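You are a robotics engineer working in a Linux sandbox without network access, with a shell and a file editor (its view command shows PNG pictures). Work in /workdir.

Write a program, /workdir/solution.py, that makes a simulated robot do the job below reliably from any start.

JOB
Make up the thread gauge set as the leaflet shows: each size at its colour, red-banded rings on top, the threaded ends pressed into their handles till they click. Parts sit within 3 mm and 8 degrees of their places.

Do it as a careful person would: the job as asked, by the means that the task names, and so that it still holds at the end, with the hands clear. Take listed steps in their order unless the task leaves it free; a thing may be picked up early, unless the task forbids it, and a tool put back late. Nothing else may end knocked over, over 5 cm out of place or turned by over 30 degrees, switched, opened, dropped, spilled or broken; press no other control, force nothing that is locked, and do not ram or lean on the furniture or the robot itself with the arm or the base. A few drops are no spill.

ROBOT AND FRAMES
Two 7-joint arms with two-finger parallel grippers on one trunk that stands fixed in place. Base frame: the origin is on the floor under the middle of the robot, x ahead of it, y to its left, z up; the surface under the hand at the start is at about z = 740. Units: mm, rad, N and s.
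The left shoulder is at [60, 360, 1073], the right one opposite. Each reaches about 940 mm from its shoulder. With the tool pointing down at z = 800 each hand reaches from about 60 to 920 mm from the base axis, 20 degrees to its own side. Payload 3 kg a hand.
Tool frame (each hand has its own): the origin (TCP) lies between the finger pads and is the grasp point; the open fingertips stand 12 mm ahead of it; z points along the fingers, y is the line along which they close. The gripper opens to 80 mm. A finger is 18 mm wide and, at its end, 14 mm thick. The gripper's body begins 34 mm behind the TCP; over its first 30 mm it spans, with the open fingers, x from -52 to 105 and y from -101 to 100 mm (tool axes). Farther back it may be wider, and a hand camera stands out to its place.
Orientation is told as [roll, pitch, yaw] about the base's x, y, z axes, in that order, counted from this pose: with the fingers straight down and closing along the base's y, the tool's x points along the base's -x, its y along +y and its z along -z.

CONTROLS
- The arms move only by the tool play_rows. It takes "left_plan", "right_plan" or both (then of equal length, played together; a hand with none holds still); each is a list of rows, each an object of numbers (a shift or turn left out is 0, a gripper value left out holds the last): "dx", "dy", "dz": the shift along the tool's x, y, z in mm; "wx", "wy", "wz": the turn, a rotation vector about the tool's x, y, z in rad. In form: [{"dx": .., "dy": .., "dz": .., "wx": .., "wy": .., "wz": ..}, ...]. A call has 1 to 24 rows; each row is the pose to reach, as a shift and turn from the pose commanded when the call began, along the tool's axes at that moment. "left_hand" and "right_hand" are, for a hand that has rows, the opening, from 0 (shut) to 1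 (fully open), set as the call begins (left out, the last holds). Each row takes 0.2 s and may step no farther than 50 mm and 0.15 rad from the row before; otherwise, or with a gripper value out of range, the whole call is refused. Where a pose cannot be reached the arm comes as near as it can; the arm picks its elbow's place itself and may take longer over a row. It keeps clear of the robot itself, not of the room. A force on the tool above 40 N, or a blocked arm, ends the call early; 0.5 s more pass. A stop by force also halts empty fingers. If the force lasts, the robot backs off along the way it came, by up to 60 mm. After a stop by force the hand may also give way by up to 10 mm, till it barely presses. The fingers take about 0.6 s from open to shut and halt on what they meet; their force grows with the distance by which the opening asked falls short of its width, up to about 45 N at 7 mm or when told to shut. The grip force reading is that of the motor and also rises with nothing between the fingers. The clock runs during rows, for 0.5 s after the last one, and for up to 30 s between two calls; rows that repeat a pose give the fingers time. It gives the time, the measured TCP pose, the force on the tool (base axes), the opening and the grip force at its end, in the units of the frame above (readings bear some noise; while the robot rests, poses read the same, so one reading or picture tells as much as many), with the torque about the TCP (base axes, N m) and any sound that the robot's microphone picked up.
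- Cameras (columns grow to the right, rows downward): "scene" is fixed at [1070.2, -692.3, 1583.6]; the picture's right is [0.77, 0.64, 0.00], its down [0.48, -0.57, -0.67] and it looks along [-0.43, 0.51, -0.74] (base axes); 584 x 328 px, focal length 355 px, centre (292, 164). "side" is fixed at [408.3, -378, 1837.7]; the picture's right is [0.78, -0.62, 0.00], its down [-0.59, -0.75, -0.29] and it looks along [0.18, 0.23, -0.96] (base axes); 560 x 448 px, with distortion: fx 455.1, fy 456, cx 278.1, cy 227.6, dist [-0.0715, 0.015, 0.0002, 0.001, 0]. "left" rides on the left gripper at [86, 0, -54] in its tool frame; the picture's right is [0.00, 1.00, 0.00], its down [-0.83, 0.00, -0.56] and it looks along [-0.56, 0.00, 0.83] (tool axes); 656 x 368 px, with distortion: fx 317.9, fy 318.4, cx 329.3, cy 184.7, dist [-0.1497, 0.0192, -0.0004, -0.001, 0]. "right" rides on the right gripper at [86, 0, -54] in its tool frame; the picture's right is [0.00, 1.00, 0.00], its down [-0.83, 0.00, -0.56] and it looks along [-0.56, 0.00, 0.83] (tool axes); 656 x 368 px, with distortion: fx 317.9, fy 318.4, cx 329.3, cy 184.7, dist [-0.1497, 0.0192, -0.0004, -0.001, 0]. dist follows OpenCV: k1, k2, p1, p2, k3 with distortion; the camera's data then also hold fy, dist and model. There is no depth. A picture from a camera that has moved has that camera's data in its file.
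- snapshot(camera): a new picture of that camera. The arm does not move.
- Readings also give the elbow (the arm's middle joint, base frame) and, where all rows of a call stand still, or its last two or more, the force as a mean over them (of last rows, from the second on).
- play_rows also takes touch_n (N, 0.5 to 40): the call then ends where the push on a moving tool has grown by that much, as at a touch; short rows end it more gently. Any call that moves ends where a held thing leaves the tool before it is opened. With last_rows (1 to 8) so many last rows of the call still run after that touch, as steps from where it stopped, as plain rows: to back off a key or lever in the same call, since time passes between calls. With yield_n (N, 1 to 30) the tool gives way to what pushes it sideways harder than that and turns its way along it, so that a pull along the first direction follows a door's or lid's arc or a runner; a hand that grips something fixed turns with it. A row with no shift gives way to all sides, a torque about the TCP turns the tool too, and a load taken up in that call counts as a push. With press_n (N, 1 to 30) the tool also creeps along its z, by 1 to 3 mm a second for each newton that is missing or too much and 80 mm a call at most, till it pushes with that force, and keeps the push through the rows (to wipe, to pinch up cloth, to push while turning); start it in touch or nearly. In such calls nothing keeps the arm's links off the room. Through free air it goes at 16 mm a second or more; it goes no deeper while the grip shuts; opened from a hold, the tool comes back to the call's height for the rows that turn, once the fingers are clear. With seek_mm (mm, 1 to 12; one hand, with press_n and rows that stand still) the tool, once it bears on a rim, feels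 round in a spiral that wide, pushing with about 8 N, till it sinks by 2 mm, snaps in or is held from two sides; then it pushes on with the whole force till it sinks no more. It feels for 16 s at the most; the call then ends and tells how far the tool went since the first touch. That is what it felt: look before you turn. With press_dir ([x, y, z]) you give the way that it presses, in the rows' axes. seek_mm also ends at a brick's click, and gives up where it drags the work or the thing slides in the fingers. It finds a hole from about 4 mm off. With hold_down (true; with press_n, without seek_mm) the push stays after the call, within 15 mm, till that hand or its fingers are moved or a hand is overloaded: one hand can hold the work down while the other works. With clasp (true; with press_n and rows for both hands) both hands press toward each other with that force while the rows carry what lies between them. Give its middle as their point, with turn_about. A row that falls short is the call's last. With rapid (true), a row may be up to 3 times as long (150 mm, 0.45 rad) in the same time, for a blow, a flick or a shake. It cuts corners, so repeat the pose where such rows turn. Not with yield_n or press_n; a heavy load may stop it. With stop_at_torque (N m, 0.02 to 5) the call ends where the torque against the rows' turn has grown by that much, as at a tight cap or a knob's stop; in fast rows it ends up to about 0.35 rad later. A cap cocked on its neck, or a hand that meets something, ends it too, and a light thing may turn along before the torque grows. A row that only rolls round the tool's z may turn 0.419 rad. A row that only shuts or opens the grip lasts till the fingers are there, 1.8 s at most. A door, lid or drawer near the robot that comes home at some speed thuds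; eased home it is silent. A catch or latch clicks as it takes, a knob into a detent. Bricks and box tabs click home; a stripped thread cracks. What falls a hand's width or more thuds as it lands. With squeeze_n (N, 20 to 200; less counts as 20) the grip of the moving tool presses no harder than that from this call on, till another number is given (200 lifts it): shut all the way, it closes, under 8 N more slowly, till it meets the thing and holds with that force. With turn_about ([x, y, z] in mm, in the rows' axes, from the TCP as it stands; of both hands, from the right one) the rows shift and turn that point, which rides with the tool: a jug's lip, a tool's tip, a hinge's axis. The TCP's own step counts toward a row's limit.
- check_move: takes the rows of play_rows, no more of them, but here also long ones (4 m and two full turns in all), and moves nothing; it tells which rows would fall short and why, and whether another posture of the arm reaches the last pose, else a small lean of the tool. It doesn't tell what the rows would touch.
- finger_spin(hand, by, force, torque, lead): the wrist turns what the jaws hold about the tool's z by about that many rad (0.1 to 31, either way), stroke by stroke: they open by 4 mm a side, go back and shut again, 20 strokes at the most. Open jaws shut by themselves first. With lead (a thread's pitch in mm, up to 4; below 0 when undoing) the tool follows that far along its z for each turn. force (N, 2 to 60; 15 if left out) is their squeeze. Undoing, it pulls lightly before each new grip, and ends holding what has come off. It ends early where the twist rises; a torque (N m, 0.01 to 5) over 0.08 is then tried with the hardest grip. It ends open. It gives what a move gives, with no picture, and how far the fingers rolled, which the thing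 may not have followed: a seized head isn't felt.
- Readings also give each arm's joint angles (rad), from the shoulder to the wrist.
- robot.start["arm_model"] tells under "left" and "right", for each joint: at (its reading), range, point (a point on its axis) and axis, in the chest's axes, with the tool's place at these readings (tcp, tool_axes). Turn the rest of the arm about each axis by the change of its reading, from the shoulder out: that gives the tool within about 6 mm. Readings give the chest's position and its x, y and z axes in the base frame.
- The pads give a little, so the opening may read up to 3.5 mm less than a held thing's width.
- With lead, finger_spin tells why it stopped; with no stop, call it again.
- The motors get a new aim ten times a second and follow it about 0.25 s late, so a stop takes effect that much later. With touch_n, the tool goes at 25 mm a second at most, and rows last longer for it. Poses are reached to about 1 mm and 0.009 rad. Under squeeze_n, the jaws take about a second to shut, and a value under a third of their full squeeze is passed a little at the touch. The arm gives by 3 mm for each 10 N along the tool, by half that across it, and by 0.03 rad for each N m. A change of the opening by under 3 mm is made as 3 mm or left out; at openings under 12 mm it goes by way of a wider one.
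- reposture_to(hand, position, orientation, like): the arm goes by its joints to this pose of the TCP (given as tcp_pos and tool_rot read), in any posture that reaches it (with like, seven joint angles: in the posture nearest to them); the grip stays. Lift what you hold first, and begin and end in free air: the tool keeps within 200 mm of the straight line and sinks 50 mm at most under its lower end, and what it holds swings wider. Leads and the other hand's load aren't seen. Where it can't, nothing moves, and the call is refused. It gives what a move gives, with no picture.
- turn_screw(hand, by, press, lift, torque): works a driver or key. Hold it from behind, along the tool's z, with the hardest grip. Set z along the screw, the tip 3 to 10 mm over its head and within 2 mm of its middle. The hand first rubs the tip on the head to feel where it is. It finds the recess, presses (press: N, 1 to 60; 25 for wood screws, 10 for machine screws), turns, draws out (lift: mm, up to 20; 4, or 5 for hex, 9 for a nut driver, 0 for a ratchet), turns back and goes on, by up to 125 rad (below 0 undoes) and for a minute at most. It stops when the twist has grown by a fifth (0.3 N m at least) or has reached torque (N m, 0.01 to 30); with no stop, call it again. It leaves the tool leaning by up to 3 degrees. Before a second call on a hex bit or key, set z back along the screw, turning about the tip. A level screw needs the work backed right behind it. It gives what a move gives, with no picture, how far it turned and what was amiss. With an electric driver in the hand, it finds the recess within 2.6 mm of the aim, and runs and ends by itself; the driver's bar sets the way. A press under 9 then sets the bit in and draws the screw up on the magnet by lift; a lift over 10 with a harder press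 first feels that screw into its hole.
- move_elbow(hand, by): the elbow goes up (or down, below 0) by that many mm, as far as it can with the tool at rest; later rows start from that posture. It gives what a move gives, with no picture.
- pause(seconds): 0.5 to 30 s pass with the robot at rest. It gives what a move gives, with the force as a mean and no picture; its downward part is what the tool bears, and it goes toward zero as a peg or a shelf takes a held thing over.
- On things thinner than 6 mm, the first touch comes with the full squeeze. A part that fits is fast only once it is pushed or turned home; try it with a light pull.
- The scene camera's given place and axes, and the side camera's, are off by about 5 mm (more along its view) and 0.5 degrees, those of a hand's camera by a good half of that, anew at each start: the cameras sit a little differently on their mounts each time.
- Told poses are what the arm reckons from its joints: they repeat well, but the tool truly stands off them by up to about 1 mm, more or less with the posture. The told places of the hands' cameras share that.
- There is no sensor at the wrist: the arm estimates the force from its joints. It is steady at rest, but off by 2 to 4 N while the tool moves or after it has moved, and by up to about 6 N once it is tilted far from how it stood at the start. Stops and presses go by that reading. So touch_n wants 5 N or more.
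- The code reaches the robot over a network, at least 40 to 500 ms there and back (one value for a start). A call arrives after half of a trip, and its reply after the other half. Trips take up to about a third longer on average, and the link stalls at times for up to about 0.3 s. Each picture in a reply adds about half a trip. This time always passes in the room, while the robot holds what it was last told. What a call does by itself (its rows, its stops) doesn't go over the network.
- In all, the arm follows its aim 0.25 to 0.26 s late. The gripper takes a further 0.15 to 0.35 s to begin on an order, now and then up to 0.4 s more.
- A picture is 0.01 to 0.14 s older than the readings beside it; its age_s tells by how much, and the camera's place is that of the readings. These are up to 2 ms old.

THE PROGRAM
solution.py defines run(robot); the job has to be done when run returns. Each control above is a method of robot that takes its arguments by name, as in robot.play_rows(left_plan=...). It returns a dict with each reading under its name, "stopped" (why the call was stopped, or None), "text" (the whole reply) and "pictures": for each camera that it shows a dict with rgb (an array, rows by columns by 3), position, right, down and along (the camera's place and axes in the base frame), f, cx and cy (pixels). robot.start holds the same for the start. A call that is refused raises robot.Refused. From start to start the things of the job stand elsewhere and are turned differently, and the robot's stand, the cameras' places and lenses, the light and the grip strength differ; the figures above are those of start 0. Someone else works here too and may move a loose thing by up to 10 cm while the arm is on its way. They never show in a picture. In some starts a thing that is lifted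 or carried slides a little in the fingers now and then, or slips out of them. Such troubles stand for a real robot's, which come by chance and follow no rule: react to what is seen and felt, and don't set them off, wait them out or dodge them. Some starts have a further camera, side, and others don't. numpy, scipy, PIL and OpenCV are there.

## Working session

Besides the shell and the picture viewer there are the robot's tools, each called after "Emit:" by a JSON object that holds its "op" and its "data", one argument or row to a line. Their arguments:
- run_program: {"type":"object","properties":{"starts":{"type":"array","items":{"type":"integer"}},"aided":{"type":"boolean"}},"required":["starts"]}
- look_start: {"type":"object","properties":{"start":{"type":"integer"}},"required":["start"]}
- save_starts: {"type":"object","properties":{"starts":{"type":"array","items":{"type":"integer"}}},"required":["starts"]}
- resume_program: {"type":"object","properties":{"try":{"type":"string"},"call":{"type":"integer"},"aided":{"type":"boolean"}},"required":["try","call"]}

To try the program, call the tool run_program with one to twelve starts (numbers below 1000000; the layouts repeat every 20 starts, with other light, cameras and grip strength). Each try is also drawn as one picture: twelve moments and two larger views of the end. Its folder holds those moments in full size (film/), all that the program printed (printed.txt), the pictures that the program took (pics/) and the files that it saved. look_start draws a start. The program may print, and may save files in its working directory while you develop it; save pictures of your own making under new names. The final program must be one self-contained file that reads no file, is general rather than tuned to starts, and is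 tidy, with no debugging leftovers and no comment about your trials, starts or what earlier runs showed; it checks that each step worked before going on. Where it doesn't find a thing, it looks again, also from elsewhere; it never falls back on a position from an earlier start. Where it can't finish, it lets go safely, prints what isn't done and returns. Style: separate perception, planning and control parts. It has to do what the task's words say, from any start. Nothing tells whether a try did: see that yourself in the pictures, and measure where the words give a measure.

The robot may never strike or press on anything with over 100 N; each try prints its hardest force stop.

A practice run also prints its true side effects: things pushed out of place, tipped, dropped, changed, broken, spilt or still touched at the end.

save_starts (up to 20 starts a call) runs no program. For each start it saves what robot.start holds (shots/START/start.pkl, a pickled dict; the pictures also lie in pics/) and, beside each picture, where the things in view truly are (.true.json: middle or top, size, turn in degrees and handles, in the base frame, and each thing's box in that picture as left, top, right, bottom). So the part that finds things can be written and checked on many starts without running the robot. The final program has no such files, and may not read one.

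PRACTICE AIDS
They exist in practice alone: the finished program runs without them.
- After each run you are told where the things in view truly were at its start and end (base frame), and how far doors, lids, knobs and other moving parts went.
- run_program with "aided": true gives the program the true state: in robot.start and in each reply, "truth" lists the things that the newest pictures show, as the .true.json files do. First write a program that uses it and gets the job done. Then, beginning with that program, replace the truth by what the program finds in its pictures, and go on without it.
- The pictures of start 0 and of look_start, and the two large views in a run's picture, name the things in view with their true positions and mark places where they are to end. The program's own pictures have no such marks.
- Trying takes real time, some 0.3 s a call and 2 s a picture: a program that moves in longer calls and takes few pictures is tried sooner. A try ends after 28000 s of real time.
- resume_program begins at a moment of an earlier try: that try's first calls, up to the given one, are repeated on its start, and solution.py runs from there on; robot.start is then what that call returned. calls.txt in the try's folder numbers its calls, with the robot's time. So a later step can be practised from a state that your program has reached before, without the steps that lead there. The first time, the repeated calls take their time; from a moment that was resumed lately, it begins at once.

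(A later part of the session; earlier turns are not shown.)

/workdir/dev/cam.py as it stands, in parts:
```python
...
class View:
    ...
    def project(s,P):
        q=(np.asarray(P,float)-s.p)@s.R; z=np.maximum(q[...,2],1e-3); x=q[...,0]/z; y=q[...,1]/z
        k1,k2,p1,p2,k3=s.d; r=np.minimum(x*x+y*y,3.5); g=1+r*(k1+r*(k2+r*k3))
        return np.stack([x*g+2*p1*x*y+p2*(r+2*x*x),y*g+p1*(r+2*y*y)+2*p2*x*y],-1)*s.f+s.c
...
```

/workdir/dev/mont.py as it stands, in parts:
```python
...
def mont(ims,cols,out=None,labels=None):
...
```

```bash
cd /workdir; for f in dev/cam.py dev/edges.py dev/ba.py dev/mont.py dev/t_survey.py; do echo "#### $f"; cat $f; done
```

```text
#### dev/cam.py
import numpy as np, cv2
from scipy.spatial.transform import Rotation as Rot
class View:
    def __init__(s,pic):
        s.rgb=pic['rgb']; s.p=np.array(pic['position'],float)
        A=np.c_[pic['right'],pic['down'],pic['along']]; u,_,v=np.linalg.svd(A); s.R=u@v
        s.f=np.array([pic['f'],pic.get('fy',pic['f'])]); s.c=np.array([pic['cx'],pic['cy']]); s.d=np.array(pic.get('dist',np.zeros(5)))
    def project(s,P):
        q=(np.asarray(P,float)-s.p)@s.R; z=np.maximum(q[...,2],1e-3); x=q[...,0]/z; y=q[...,1]/z
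        k1,k2,p1,p2,k3=s.d; r=np.minimum(x*x+y*y,3.5); g=1+r*(k1+r*(k2+r*k3))
        return np.stack([x*g+2*p1*x*y+p2*(r+2*x*x),y*g+p1*(r+2*y*y)+2*p2*x*y],-1)*s.f+s.c
    def rays(s,uv):
        K=np.array([[s.f[0],0,s.c[0]],[0,s.f[1],s.c[1]],[0,0,1]])
        n=cv2.undistortPointsIter(np.asarray(uv,float).reshape(-1,1,2),K,s.d,None,None,(3,40,1e-6)).reshape(-1,2)
        d=np.c_[n,np.ones(len(n))]@s.R.T; return d/np.linalg.norm(d,axis=1)[:,None]
    def rect(s,o,ex,ey,xs,ys):
        P=np.asarray(o,float)+xs[None,:,None]*np.asarray(ex)+ys[:,None,None]*np.asarray(ey)
        m=s.project(P).astype(np.float32); return cv2.remap(s.rgb,m[...,0],m[...,1],cv2.INTER_CUBIC)
def grid(im,xs,ys,step=10):
    im=np.ascontiguousarray(im[...,::-1]); o=im.copy()
    for v in np.arange(np.ceil(min(xs)/step)*step,max(xs),step):
        i=int(np.argmin(abs(xs-v))); cv2.line(o,(i,0),(i,len(ys)),(0,255,255) if v%(5*step)==0 else (0,200,0),1)
        if v%(2*step)==0: cv2.putText(im,'%d'%v,(i+2,12),0,0.4,(0,255,255),1); cv2.putText(o,'%d'%v,(i+2,12),0,0.4,(0,255,255),1)
    for v in np.arange(np.ceil(min(ys)/step)*step,max(ys),step):
        i=int(np.argmin(abs(ys-v))); cv2.line(o,(0,i),(len(xs),i),(0,255,255) if v%(5*step)==0 else (0,200,0),1)
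        if v%(2*step)==0: cv2.putText(im,'%d'%v,(2,i-2),0,0.4,(0,255,255),1); cv2.putText(o,'%d'%v,(2,i-2),0,0.4,(0,255,255),1)
    return cv2.addWeighted(im,0.65,o,0.35,0)
#### dev/edges.py
import numpy as np, cv2
from cam import *
def measure(view,P,Q,reach=5,want=None,img=None):
    "P contour points, Q points just outside. returns uv, normal, strength"
    u=view.project(P[0]); t=view.project(P[1])-u; t/=np.linalg.norm(t,axis=1)[:,None]+1e-9
    n=np.c_[t[:,1],-t[:,0]]; n*=np.sign(((view.project(Q)-u)*n).sum(1))[:,None]
    s=np.arange(-reach-1,reach+1.01,0.5)
    m=(u[:,None]+s[None,:,None]*n[:,None]).astype(np.float32)
    im=cv2.GaussianBlur(view.rgb.astype(np.float32),(0,0),0.7) if img is None else img
    pr=cv2.remap(im,m[...,0],m[...,1],cv2.INTER_CUBIC)
    g=pr[:,2:]-pr[:,:-2]
    r=np.linalg.norm(g,axis=2) if want is None else g@(np.array(want)/np.linalg.norm(want))
    k=r[:,1:-1].argmax(1)+1; i=np.arange(len(u))
    a,b,c=r[i,k-1],r[i,k],r[i,k+1]
    off=s[k+1]+0.5*np.clip(0.5*(a-c)/np.minimum(a-2*b+c,-1e-6),-1,1)
    h,w=view.rgb.shape[:2]
    ok=(u[:,0]>6)&(u[:,0]<w-6)&(u[:,1]>6)&(u[:,1]<h-6)&~((u[:,1]>265)&((abs(u[:,0]-150)<95)|(abs(u[:,0]-505)<95)))
    return u+off[:,None]*n,n,b*ok
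def circle(c,r,n=36,ex=(1,0,0),ey=(0,1,0)):
    a=np.arange(n)*2*np.pi/n; ex=np.array(ex,float); ey=np.array(ey,float)
    d=np.cos(a)[:,None]*ex+np.sin(a)[:,None]*ey; t=-np.sin(a)[:,None]*ex+np.cos(a)[:,None]*ey
    P=np.array(c)+r*d; return P,P+0.2*t,P+0.3*d
def rectc(c,hx,hy,n=(4,10)):
    P=[];T=[];N=[]
    for s in(-1,1):
        for v in np.linspace(-.85,.85,n[1]): P.append([s*hx,v*hy,0]);T.append([0,1,0]);N.append([s,0,0])
        for v in np.linspace(-.6,.6,n[0]): P.append([v*hx,s*hy,0]);T.append([1,0,0]);N.append([0,s,0])
    P=np.array(P)+c; return P,P+0.2*np.array(T),P+0.3*np.array(N)
#### dev/ba.py
import sys; sys.path.insert(0,'dev')
from edges import *; import pickle,copy
from scipy.optimize import least_squares
from mont import mont
L=[l for l in pickle.load(open('runs/005_start11/log.pkl','rb')) if l['tag']=='stand']
V=[View(l['pic']) for l in L]
G=dict(y0=127.,y1=64,y2=-7,y3=-86,xp=401,hx=6,hy=18,xh=502,dr=0.5,xg=441,z=776,yaw=0,h0=29,h1=32,h2=35,h3=38,r0=3.5,r1=5,r2=6.5,r3=8)
K=list(G); x=np.r_[list(G.values()),np.zeros(6+6*len(V))]
COL=[(235,190,40),(50,140,80),(50,110,190),(140,75,165)]; W=np.array([150,110,75])
def model(x):
    g=dict(zip(K,x)); out=[]
    R=Rot.from_rotvec([0,0,g['yaw']]).as_matrix(); o=np.array([450,20,0])
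    for i in range(4):
        y=g['y%d'%i]
        out.append((rectc(np.array([g['xp'],y,g['z']]),g['hx'],g['hy']),W-COL[i],1))
        out.append((circle([g['xh'],y,g['z']-1],6+2*i+g['dr']),(1,1,1),0.5))
        out.append((circle([g['xg'],y,g['z']+g['h%d'%i]],g['r%d'%i]),(-1,-1,-1.5),0.3))
    return [([(p-o)@R.T+o for p in c],w,k) for c,w,k in out]
def views(x):
    he=x[len(K):len(K)+6]; out=[]
    for j,v in enumerate(V):
        d=x[len(K)+6+6*j:][:6]; v=copy.copy(v)
        v.p=v.p+v.R@he[:3]+d[:3]; v.R=Rot.from_rotvec(d[3:]*1e-3).as_matrix()@v.R@Rot.from_rotvec(he[3:]*1e-3).as_matrix(); out.append(v)
    return out
for it,reach in enumerate([10,8,5,3,2,2,1.5]):
    M=model(x); obs=[[measure(v,c[:2],c[2],reach,w) for c,w,k in M] for v in views(x)]
    def res(x):
        M=model(x); r=[]
        for v,ob in zip(views(x),obs):
            for (c,w,k),(u,n,s) in zip(M,ob): r.append(((v.project(c[0])-u)*n).sum(1)*(s>6)*k*(it>1 or k>0.4)/0.3)
        pr=np.r_[x[len(K):][:6]/[3,3,3,6,6,6],(x[len(K)+6:].reshape(-1,6)/[.3,.3,.3,1,1,1]).ravel()]
        r=np.concatenate(r); return np.r_[r/(1+(r/(2*reach/1.5))**2)**.25,pr*2,0.02*(x[:len(K)]-list(G.values()))]
    x=least_squares(res,x,max_nfev=6).x
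print({k:round(v,2) for k,v in zip(K,x)}); print(x[len(K):].reshape(-1,6).round(2))
ims=[]
for v in views(x):
    im=cv2.resize(v.rgb[...,::-1],None,fx=3,fy=3,interpolation=cv2.INTER_CUBIC)
    for c,w,k in model(x):
        for u in v.project(c[0]): cv2.circle(im,tuple(((u*3+1)).round().astype(int)),1,(0,0,255),-1)
    ims.append(im)
pickle.dump(views(x),open('v/views11.pkl','wb'))
mont([ims[1][:750,:1800],ims[6][150:800,:1800]],1,'v/a.png')
#### dev/mont.py
import cv2,numpy as np,sys
def mont(ims,cols,out=None,labels=None):
    h=max(i.shape[0] for i in ims); w=max(i.shape[1] for i in ims)
    rows=(len(ims)+cols-1)//cols
    M=np.zeros((rows*h,cols*w,3),np.uint8)
    for k,i in enumerate(ims):
        i=i.copy()
        if i.ndim==2: i=cv2.cvtColor(i,cv2.COLOR_GRAY2BGR)
        if labels: cv2.putText(i,str(labels[k]),(4,14),0,0.5,(0,255,255),1)
        M[k//cols*h:k//cols*h+i.shape[0],k%cols*w:k%cols*w+i.shape[1]]=i
    if out: cv2.imwrite(out,M)
    return M
#### dev/t_survey.py
import pickle,time
LOG=[]
CAM=Pose(np.array([86.,0,-54]),np.c_[[0,1,0],[-0.8268,0,-0.5624],[-0.5624,0,0.8268]])
def run(robot):
    rig=Rig(robot); L,R=rig.arms['left'],rig.arms['right']
    def snap(arm,tag):
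        o=robot.snapshot(camera=arm.side)
        LOG.append(dict(tag=tag,side=arm.side,pic=o['pictures'][arm.side],truth=o.get('truth'),pos=arm.pose.pos,rot=arm.pose.rot,gap=arm.gap,joints=arm.joints))
        return o
    T={t['name']:t for t in robot.start['truth']}
    def both(a,b,tag):
        ok=rig.play({L:L.route([a]),R:R.route([b])})
        if not ok: print('FAIL',tag,rig.stopped)
        for arm in (L,R):
            for t in snap(arm,tag)['truth']: T[t['name']]=t
    both(Pose(np.array([420,200,1150.]),oriented([0,0.25,0],0)),Pose(np.array([420,-200,1150.]),oriented([0,0.25,0],0)),'over')
    o=np.array(T['yellow plug gauge handle']['centre'])-[95,275,0]; o[2]=740
    def aim(arm,target,dist,pitches,yaws):
        "first reachable pose that has target on the optical axis"
        rots=np.array([turn_z(y*arm.chain.sign)@oriented([0,p,0],0) for p in pitches for y in yaws])
        pos=target-dist*apply(rots,CAM.rot[:,2])-apply(rots,CAM.pos)
        q,s=arm.chain.solve(pos,rots)
        s=s+np.arange(len(s))*0.1+1e3*(pos[:,2]<848)+1e3*(pos[:,0]>o[0]+135)
        k=s.argmin()
        if s[k]>100: print('no view',target); return None
        return Pose(pos[k],rots[k])
    P=[0.3,0.15,0,-0.15,-0.3]
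    for x,y in [(-110,230),(-110,410),(90,410),(90,230)]:
        both(aim(L,o+[x,y,0],270,P,[0]),aim(R,o+[x,-y,0],270,P,[0]),'survey')
    for arm in (L,R):
        oth=rig.other(arm); s=arm.chain.sign
        park=Pose(np.array([420,-s*430,1050.]),TOOL_DOWN)
        first=True
        for tgt,dist,pit,yaws in [([0,20*s,38],230,P,[0]),([0,20*s,38],220,[-0.35],[0]),([-20,20*s,38],240,[0.2,0,-0.2],[-1.4]),([-20,20*s,38],230,[0.6,0.45],[1.4,1.2,1.0,-2.8])]:
            g=aim(arm,o+tgt,dist,pit,yaws)
            if g is None: continue
            if first: rig.move(oth,park); first=False
            ok=rig.move(arm,g); snap(arm,'calib')

        names=[n for n in T if ('end' in n or 'handle' in n or T[n]['tilt']>3) and (T[n]['centre'][1]-o[1])*s>0]
        names.sort(key=lambda n:np.arctan2(T[n]['centre'][0]-o[0]+300,abs(T[n]['centre'][1]-o[1])-200),reverse=True)
        for n in names:
            g=aim(arm,np.array(T[n]['centre']),188,[0.3,0.15,0,-0.15],[0,-0.6,0.6])
            if g is None: continue
            ok=rig.move(arm,g); snap(arm,n)
            if not ok: print('FAIL',n,rig.stopped)
        rig.move(arm,arm.aim.shifted([-50,0,80]))
    pickle.dump(dict(log=LOG,truth=T,origin=o,start=robot.start),open('log.pkl','wb'))
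```

```bash
cd /workdir; cat > dev/d.py <<'E'
import sys,pickle; sys.path.insert(0,'/workdir/dev')
import numpy as np, cv2
from mont import mont
def load(s): return pickle.load(open('/workdir/data/s%d.pkl'%s,'rb'))
E
python3 - <<'E'
import sys; sys.path.insert(0,'dev')
from d import *
D=load(4)
print([(l['tag'][:20],l['side'][0]) for l in D['log']])
for n,t in D['truth'].items(): print(t)
mont([l['pic']['rgb'][...,::-1] for l in D['log'][:10]],2,'v/a.png')
E
```

```text
[('over', 'l'), ('over', 'r'), ('survey', 'l'), ('survey', 'r'), ('survey', 'l'), ('survey', 'r'), ('survey', 'l'), ('survey', 'r'), ('survey', 'l'), ('survey', 'r'), ('calib', 'l'), ('calib', 'l'), ('calib', 'l'), ('calib', 'l'), ('green plug gauge han', 'l'), ('yellow plug gauge ha', 'l'), ('twelve millimetre go', 'l'), ('sixteen millimetre g', 'l'), ('calib', 'r'), ('calib', 'r'), ('calib', 'r'), ('calib', 'r'), ('twenty millimetre go', 'r'), ('twenty-four millimet', 'r'), ('twenty-four millimet', 'r')]
{'name': 'twelve millimetre go ring', 'centre': [414.0, 111.0, 759.0], 'size': [37.0, 37.0, 14.0], 'yaw': 11.0, 'tilt': 0, 'foot_top_z': [752.0, 766.0]}
{'name': 'twelve millimetre no-go ring', 'centre': [487.0, 204.0, 757.0], 'size': [37.0, 37.0, 11.0], 'yaw': -134.0, 'tilt': 0, 'foot_top_z': [752.0, 763.0]}
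{'name': 'yellow plug gauge handle', 'centre': [605.0, 190.0, 791.0], 'size': [17.0, 20.0, 75.0], 'yaw': -90.0, 'tilt': 0, 'foot_top_z': [754.0, 829.0]}
{'name': 'sixteen millimetre go ring', 'centre': [518.0, 115.0, 760.0], 'size': [44.0, 44.0, 16.0], 'yaw': -90.0, 'tilt': 0, 'foot_top_z': [752.0, 768.0]}
{'name': 'sixteen millimetre no-go ring', 'centre': [326.0, 147.0, 746.0], 'size': [44.0, 44.0, 12.0], 'yaw': 177.0, 'tilt': 0, 'foot_top_z': [740.0, 752.0]}
{'name': 'green plug gauge handle', 'centre': [635.0, 130.0, 789.0], 'size': [21.0, 24.0, 75.0], 'yaw': -119.0, 'tilt': 0, 'foot_top_z': [752.0, 827.0]}
{'name': 'twenty millimetre go ring', 'centre': [402.0, -232.0, 761.0], 'size': [52.0, 52.0, 18.0], 'yaw': 171.0, 'tilt': 0, 'foot_top_z': [752.0, 770.0]}
{'name': 'twenty millimetre no-go ring', 'centre': [518.0, -373.0, 758.0], 'size': [52.0, 52.0, 13.0], 'yaw': -90.0, 'tilt': 0, 'foot_top_z': [752.0, 765.0]}
{'name': 'blue plug gauge handle', 'centre': [693.0, -296.0, 752.0], 'size': [25.0, 29.0, 75.0], 'yaw': 86.0, 'tilt': 90, 'foot_top_z': [734.0, 771.0]}
{'name': 'twenty-four millimetre go ring', 'centre': [518.0, -285.0, 762.0], 'size': [57.0, 57.0, 20.0], 'yaw': -90.0, 'tilt': 0, 'foot_top_z': [752.0, 772.0]}
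{'name': 'twenty-four millimetre no-go ring', 'centre': [371.0, -378.0, 756.0], 'size': [57.0, 57.0, 14.0], 'yaw': 154.0, 'tilt': 20, 'foot_top_z': [737.0, 775.0]}
{'name': 'purple plug gauge handle', 'centre': [695.0, -259.0, 754.0], 'size': [29.0, 33.0, 75.0], 'yaw': 169.0, 'tilt': 90, 'foot_top_z': [740.0, 769.0]}
{'name': 'twelve millimetre go end', 'centre': [561.0, 314.0, 758.0], 'size': [12.0, 12.0, 39.0], 'yaw': 28.0, 'tilt': 90, 'foot_top_z': [751.0, 764.0]}
{'name': 'sixteen millimetre go end', 'centre': [388.0, 226.0, 760.0], 'size': [16.0, 16.0, 41.0], 'yaw': -88.0, 'tilt': 90, 'foot_top_z': [750.0, 769.0]}
{'name': 'twenty millimetre go end', 'centre': [582.0, -409.0, 762.0], 'size': [20.0, 20.0, 43.0], 'yaw': 125.0, 'tilt': 90, 'foot_top_z': [752.0, 772.0]}
{'name': 'twenty-four millimetre go end', 'centre': [428.0, -473.0, 764.0], 'size': [24.0, 24.0, 45.0], 'yaw': -43.0, 'tilt': 91, 'foot_top_z': [750.0, 778.0]}
```

View /workdir/v/a.png

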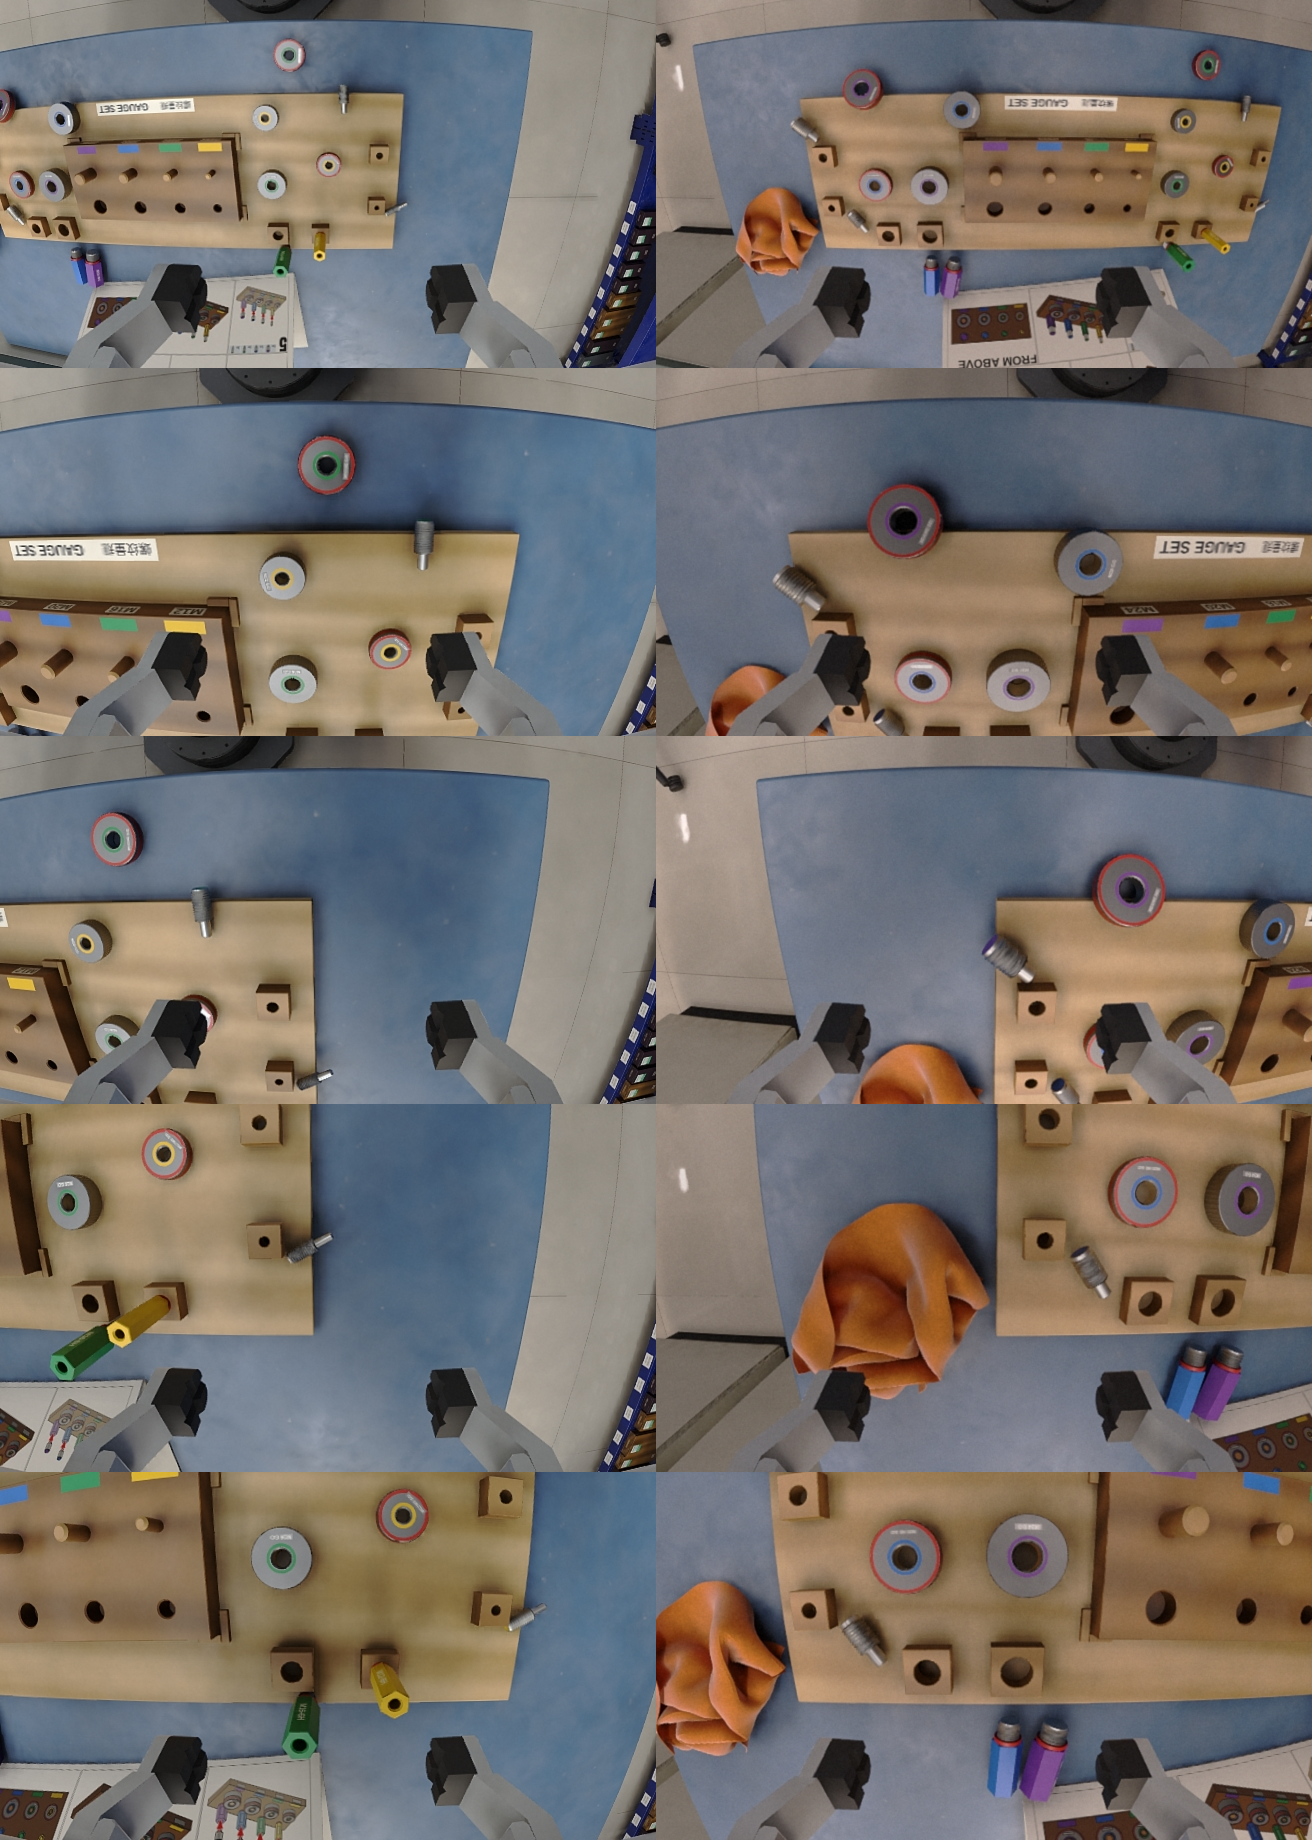

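```bash
cd /workdir; python3 - <<'E'
import sys; sys.path.insert(0,'dev')
from d import *
ims=[];lab=[]
for s in range(20):
    D=load(s)
    for l in D['log']:
        if l['tag'].endswith('end'):
            ims.append(l['pic']['rgb'][110:260,250:410,::-1]); lab.append('%d %s'%(s,{'twelve':12,'sixteen':16,'twenty':20,'twenty-four':24}[l['tag'].split()[0]]))
mont(ims,10,'v/a.png',lab)
E
```

```text
(no output)
```

View /workdir/v/a.png

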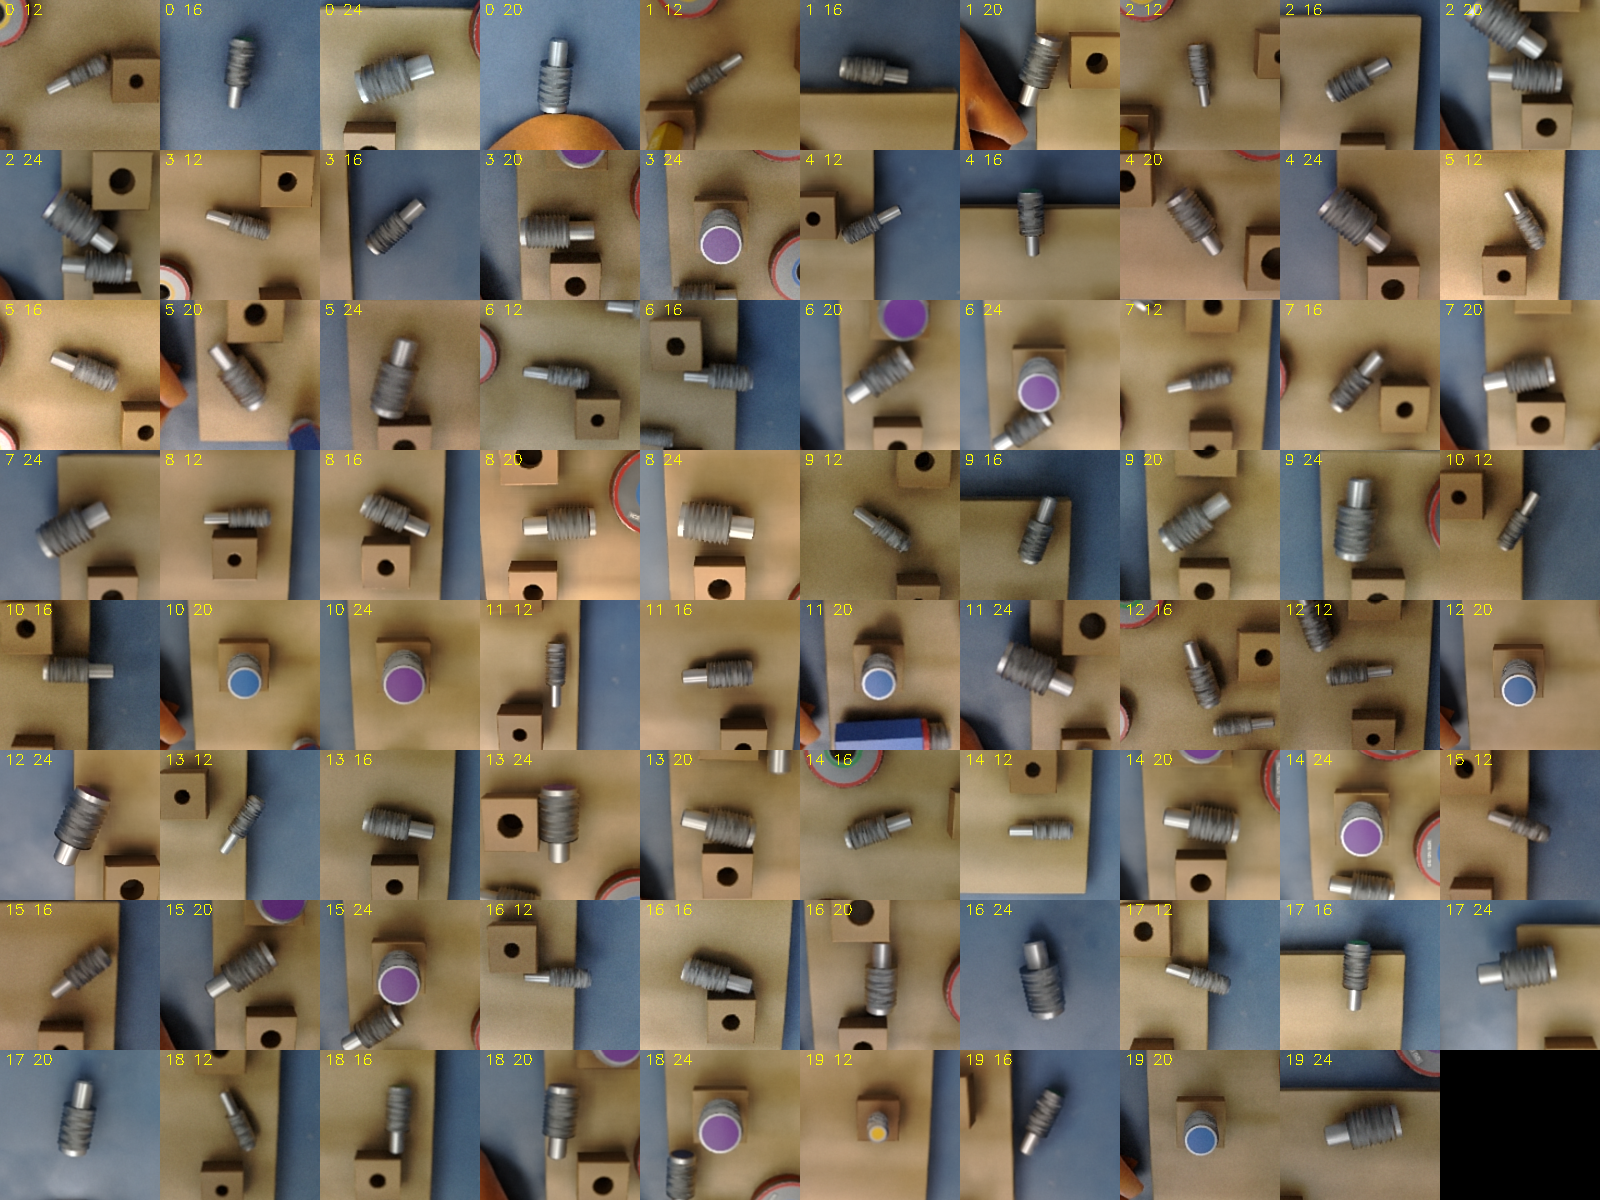

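```bash
cd /workdir; python3 - <<'E'
import sys; sys.path.insert(0,'dev')
from d import *
ims=[];lab=[]
for s in range(20):
    D=load(s)
    for l in D['log']:
        if l['tag'].endswith('handle') or l['tag'].endswith('ring'):
            t=D['truth'][l['tag']]
            if t['tilt']<2 and abs(t['centre'][2]-791)<1: continue
            ims.append(l['pic']['rgb'][90:290,230:430,::-1]); lab.append('%d t%d %d,%d,%d'%(s,t['tilt'],*(np.array(t['centre'])-[*D['origin'][:2],0])))
print(len(ims))
mont(ims,8,'v/a.png',lab)
E
```

```text
62
```

View /workdir/v/a.png

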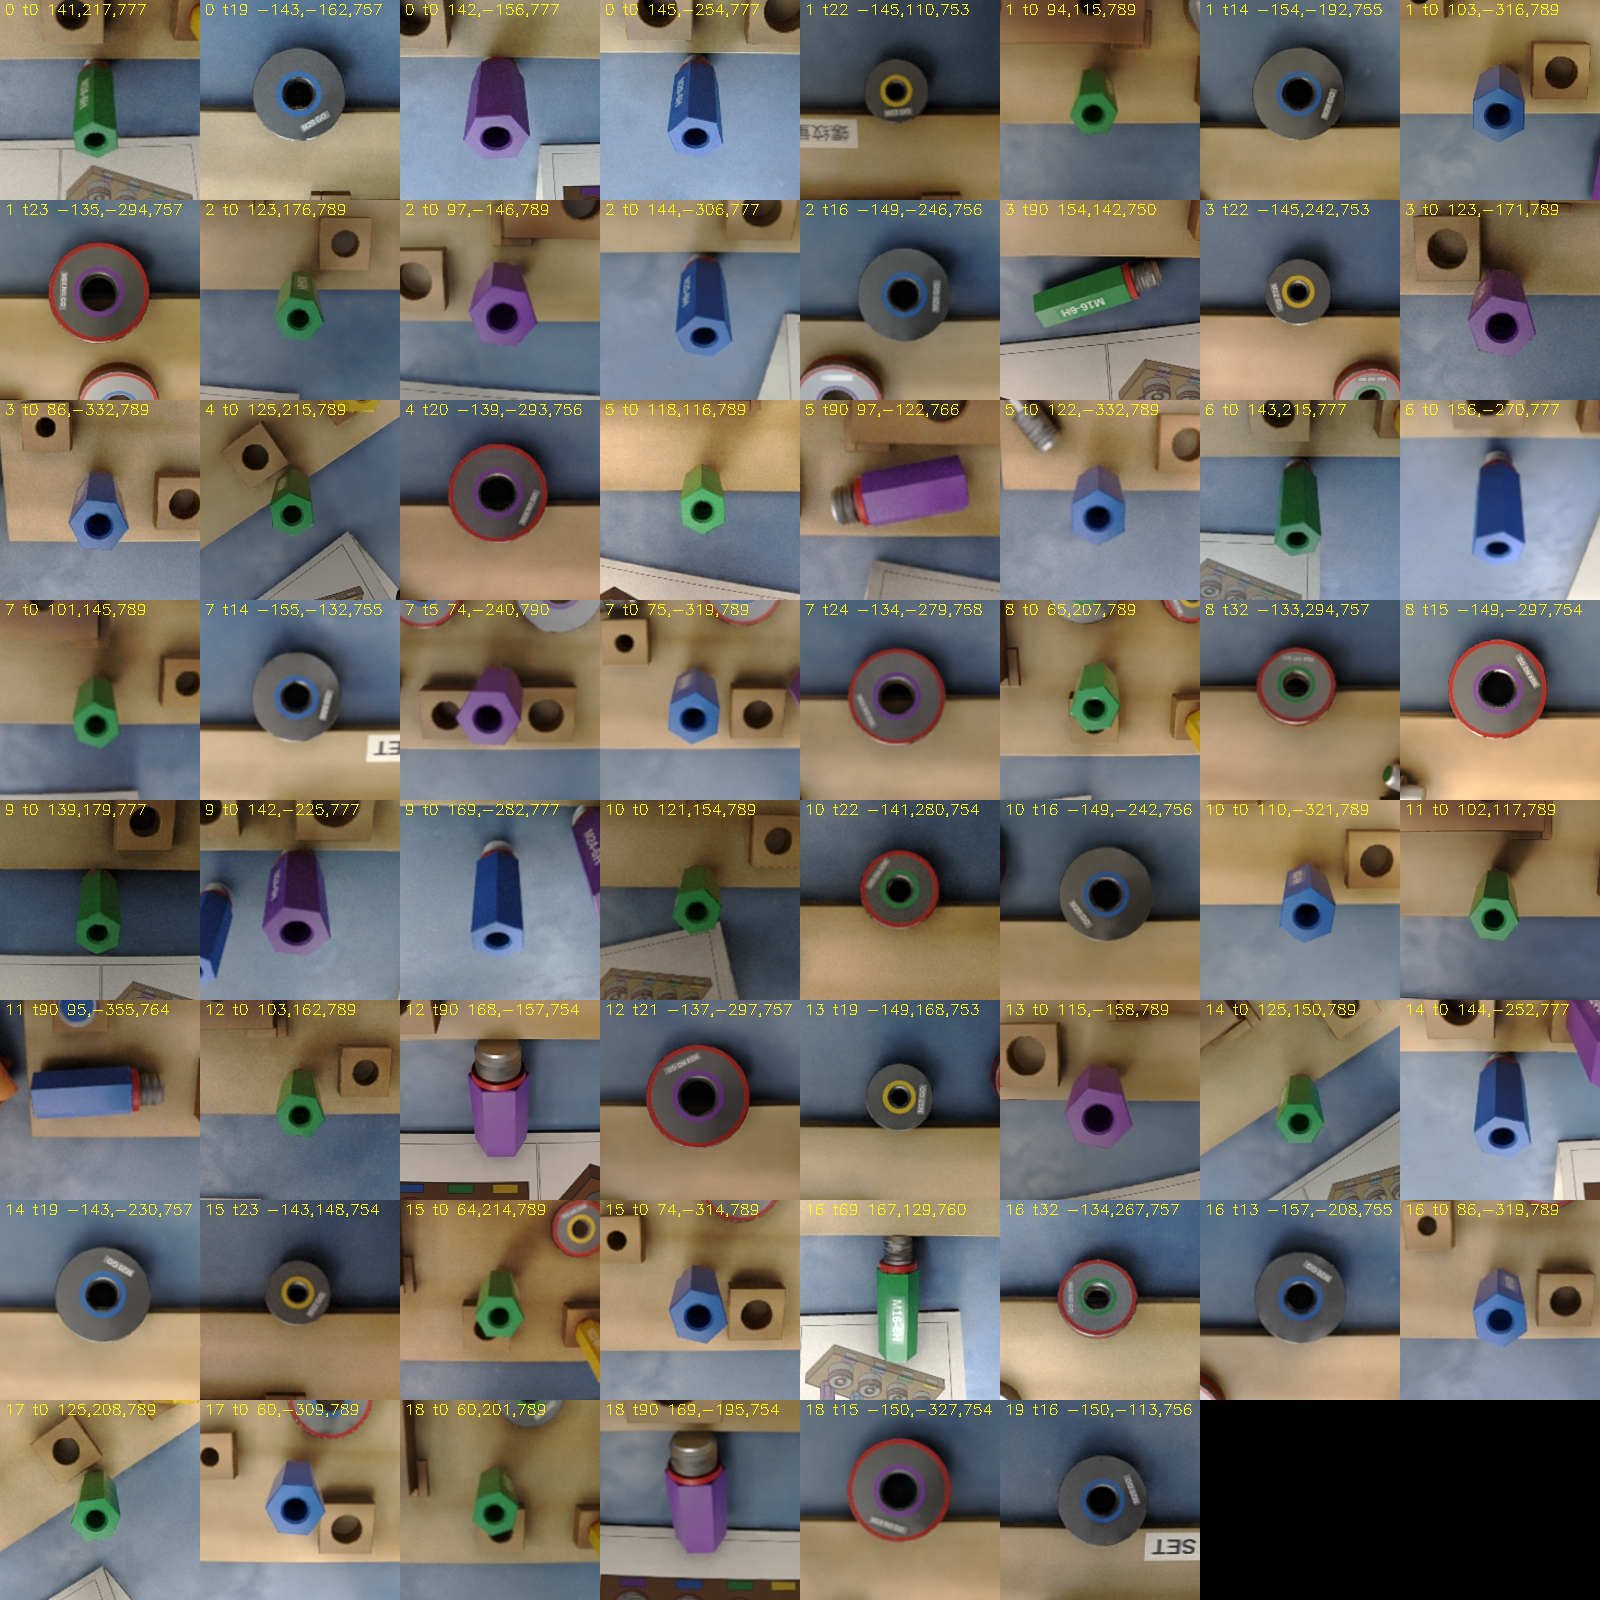

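```bash
cd /workdir; python3 - <<'E'
import sys; sys.path.insert(0,'dev')
from d import *
from cam import View
np.set_printoptions(precision=2,suppress=True,linewidth=200)
def lc(c): c=np.log(np.asarray(c,float)+4); return np.array([c[0]-c[1],c[2]-c[1]])
for s in range(0,20,1):
    D=load(s); o=D['origin']
    for side in 'left','right':
        F=[];M=[];T=[]
        for l in D['log']:
            if l['side']!=side: continue
            im=l['pic']['rgb']; v=View(l['pic'])
            c=np.median(np.r_[im[335:355,95:125].reshape(-1,3),im[335:355,535:565].reshape(-1,3)],0); F.append(np.r_[lc(c),c[1]])
            if l['tag']=='over':
                def samp(P):
                    u=v.project(P).round().astype(int); u=u[(u[:,0]>0)&(u[:,0]<656)&(u[:,1]>0)&(u[:,1]<260)]; return np.median(im[u[:,1],u[:,0]],0)
                g=np.random.rand(300,3)
                M=lc(samp(o+g*[60,500,0]+[-100,-250,12])); T=lc(samp(o+g*[50,500,0]+[-220,-250,0]))
        F=np.array(F); m=F.mean(0)
        if s<10: print(s,side[0],'finger',m,F.std(0),'mat',M-m[:2],'table',T-m[:2])
l=D['log'][3]; im=cv2.resize(l['pic']['rgb'][240:,:,::-1],None,fx=2,fy=2); cv2.imwrite('v/a.png',im)
E
```

```text
0 l finger [ -0.01   0.   142.69] [ 0.01  0.02 26.54] mat [ 0.11 -0.22] table [-0.08  0.11]
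0 r finger [ -0.07   0.04 151.57] [ 0.01  0.01 16.59] mat [ 0.16 -0.24] table [-0.1   0.11]
1 l finger [  0.02  -0.07 118.71] [ 0.01  0.01 22.92] mat [ 0.14 -0.22] table [-0.1   0.13]
1 r finger [  0.01  -0.06 134.85] [ 0.01  0.01 14.84] mat [ 0.15 -0.38] table [-0.14  0.16]
2 l finger [  0.01   0.02 130.27] [ 0.01  0.02 24.1 ] mat [ 0.16 -0.24] table [-0.08  0.1 ]
2 r finger [ -0.03   0.01 132.46] [ 0.01  0.01 16.07] mat [ 0.15 -0.25] table [-0.11  0.13]
3 l finger [  0.04  -0.03 130.21] [ 0.01  0.02 18.29] mat [ 0.11 -0.2 ] table [-0.12  0.15]
3 r finger [ -0.01  -0.02 118.73] [0.03 0.06 8.23] mat [ 0.15 -0.32] table [-0.14  0.15]
4 l finger [ -0.07  -0.   117.31] [ 0.07  0.03 11.82] mat [ 0.18 -0.21] table [-0.05  0.13]
4 r finger [  0.04   0.   119.25] [ 0.01  0.02 13.5 ] mat [ 0.14 -0.28] table [-0.14  0.14]
5 l finger [  0.04  -0.03 154.73] [ 0.01  0.01 22.89] mat [ 0.16 -0.2 ] table [-0.1   0.13]
5 r finger [  0.02   0.   141.92] [ 0.01  0.01 19.19] mat [ 0.16 -0.28] table [-0.12  0.13]
6 l finger [ -0.07   0.05 134.08] [ 0.02  0.01 15.95] mat [ 0.11 -0.19] table [-0.11  0.13]
6 r finger [ -0.02   0.03 145.54] [ 0.02  0.03 16.  ] mat [ 0.12 -0.22] table [-0.12  0.1 ]
7 l finger [  0.01   0.01 151.69] [ 0.01  0.02 16.78] mat [ 0.13 -0.27] table [-0.13  0.13]
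7 r finger [  0.02  -0.   139.47] [ 0.05  0.03 16.14] mat [ 0.12 -0.28] table [-0.17  0.14]
8 l finger [  0.03  -0.03 142.04] [ 0.01  0.01 25.19] mat [ 0.13 -0.16] table [-0.1   0.13]
8 r finger [  0.04  -0.07 164.61] [ 0.01  0.01 16.08] mat [ 0.13 -0.23] table [-0.13  0.14]
9 l finger [ -0.02  -0.01 124.92] [ 0.01  0.01 15.84] mat [ 0.14 -0.23] table [-0.11  0.12]
9 r finger [ -0.03  -0.01 138.35] [ 0.01  0.01 14.2 ] mat [ 0.15 -0.31] table [-0.17  0.15]
```

View /workdir/v/a.png

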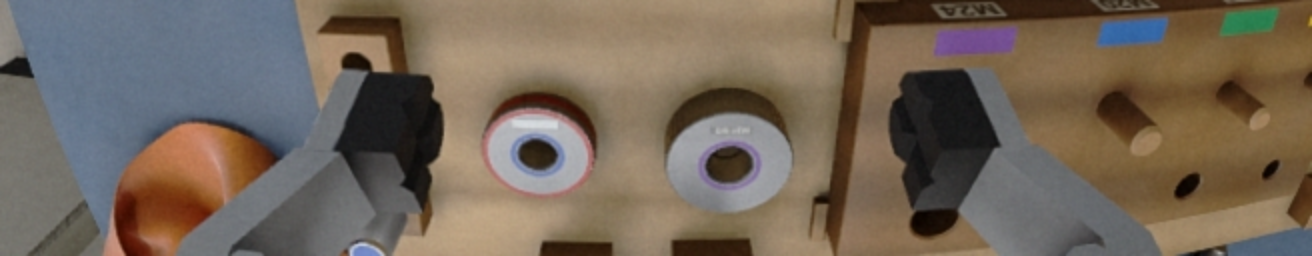

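```bash
cd /workdir; python3 - <<'E'
import sys; sys.path.insert(0,'dev')
from d import *
np.set_printoptions(precision=3,suppress=True,linewidth=200)
for s in range(0,20,2):
    S=pickle.load(open('shots/%d/start.pkl'%s,'rb'))
    p=S['pictures']['left']; print(s,list(S['pictures']),p['rgb'].shape,p['f'],p.get('fy'),p['cx'],p['cy'],p.get('dist'),p.get('model'),S['left_tcp_pos'],S['right_tcp_pos'],S['left_tool_rot'])
print(p.keys())
ims=[]
for s in (0,3,12,16,6,9):
    S=pickle.load(open('shots/%d/start.pkl'%s,'rb')); ims.append(S['pictures']['scene']['rgb'][...,::-1])
mont(ims,3,'v/a.png')
E
```

```text
0 ['scene', 'right', 'left', 'side'] (368, 656, 3) 317.9 318.4 329.3 184.7 [-0.15   0.019 -0.    -0.001  0.   ] radial [641.5, 187.4, 1084.4] [424.5, -341.8, 997.7] [0.0, 0.0, 0.0]
2 ['scene', 'right', 'left', 'side'] (368, 656, 3) 317.9 318.4 329.3 184.7 [-0.15   0.019 -0.    -0.001  0.   ] radial [524.1, 146.6, 1056.9] [527.1, -326.5, 1059.5] [0.0, 0.0, 0.0]
4 ['scene', 'right', 'left', 'side'] (368, 656, 3) 317.9 318.4 329.3 184.7 [-0.15   0.019 -0.    -0.001  0.   ] radial [664.7, 150.0, 1105.1] [467.3, -310.9, 1023.3] [0.0, 0.0, 0.002]
6 ['scene', 'right', 'left', 'side'] (368, 656, 3) 317.9 318.4 329.3 184.7 [-0.15   0.019 -0.    -0.001  0.   ] radial [594.9, 43.6, 1062.8] [459.8, -413.6, 1076.2] [0.002, 0.0, 0.0]
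8 ['scene', 'right', 'left', 'side'] (368, 656, 3) 317.9 318.4 329.3 184.7 [-0.15   0.019 -0.    -0.001  0.   ] radial [408.8, 35.3, 1052.9] [421.3, -335.8, 1102.4] [0.0, 0.0, 0.0]
10 ['scene', 'right', 'left', 'side'] (368, 656, 3) 317.9 318.4 329.3 184.7 [-0.15   0.019 -0.    -0.001  0.   ] radial [484.9, 188.4, 1071.6] [590.3, -251.5, 1037.6] [0.0, 0.0, 0.0]
12 ['scene', 'right', 'left', 'side'] (368, 656, 3) 317.9 318.4 329.3 184.7 [-0.15   0.019 -0.    -0.001  0.   ] radial [542.5, 366.6, 1013.5] [598.7, -128.8, 1017.7] [0.0, 0.0, 0.0]
14 ['scene', 'right', 'left', 'side'] (368, 656, 3) 317.9 318.4 329.3 184.7 [-0.15   0.019 -0.    -0.001  0.   ] radial [407.5, 49.8, 1096.3] [459.4, -250.4, 1069.9] [0.0, 0.0, 0.0]
16 ['scene', 'right', 'left', 'side'] (368, 656, 3) 317.9 318.4 329.3 184.7 [-0.15   0.019 -0.    -0.001  0.   ] radial [483.8, 36.8, 1027.7] [460.7, -322.8, 1036.0] [0.0, 0.0, 0.0]
18 ['scene', 'right', 'left', 'side'] (368, 656, 3) 317.9 318.4 329.3 184.7 [-0.15   0.019 -0.    -0.001  0.   ] radial [538.9, 119.0, 1044.3] [524.3, -363.5, 1059.7] [-0.001, 0.0, 0.0]
dict_keys(['position', 'right', 'down', 'along', 'f', 'cx', 'cy', 'fy', 'dist', 'model', 'age_s', 'rgb'])
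```

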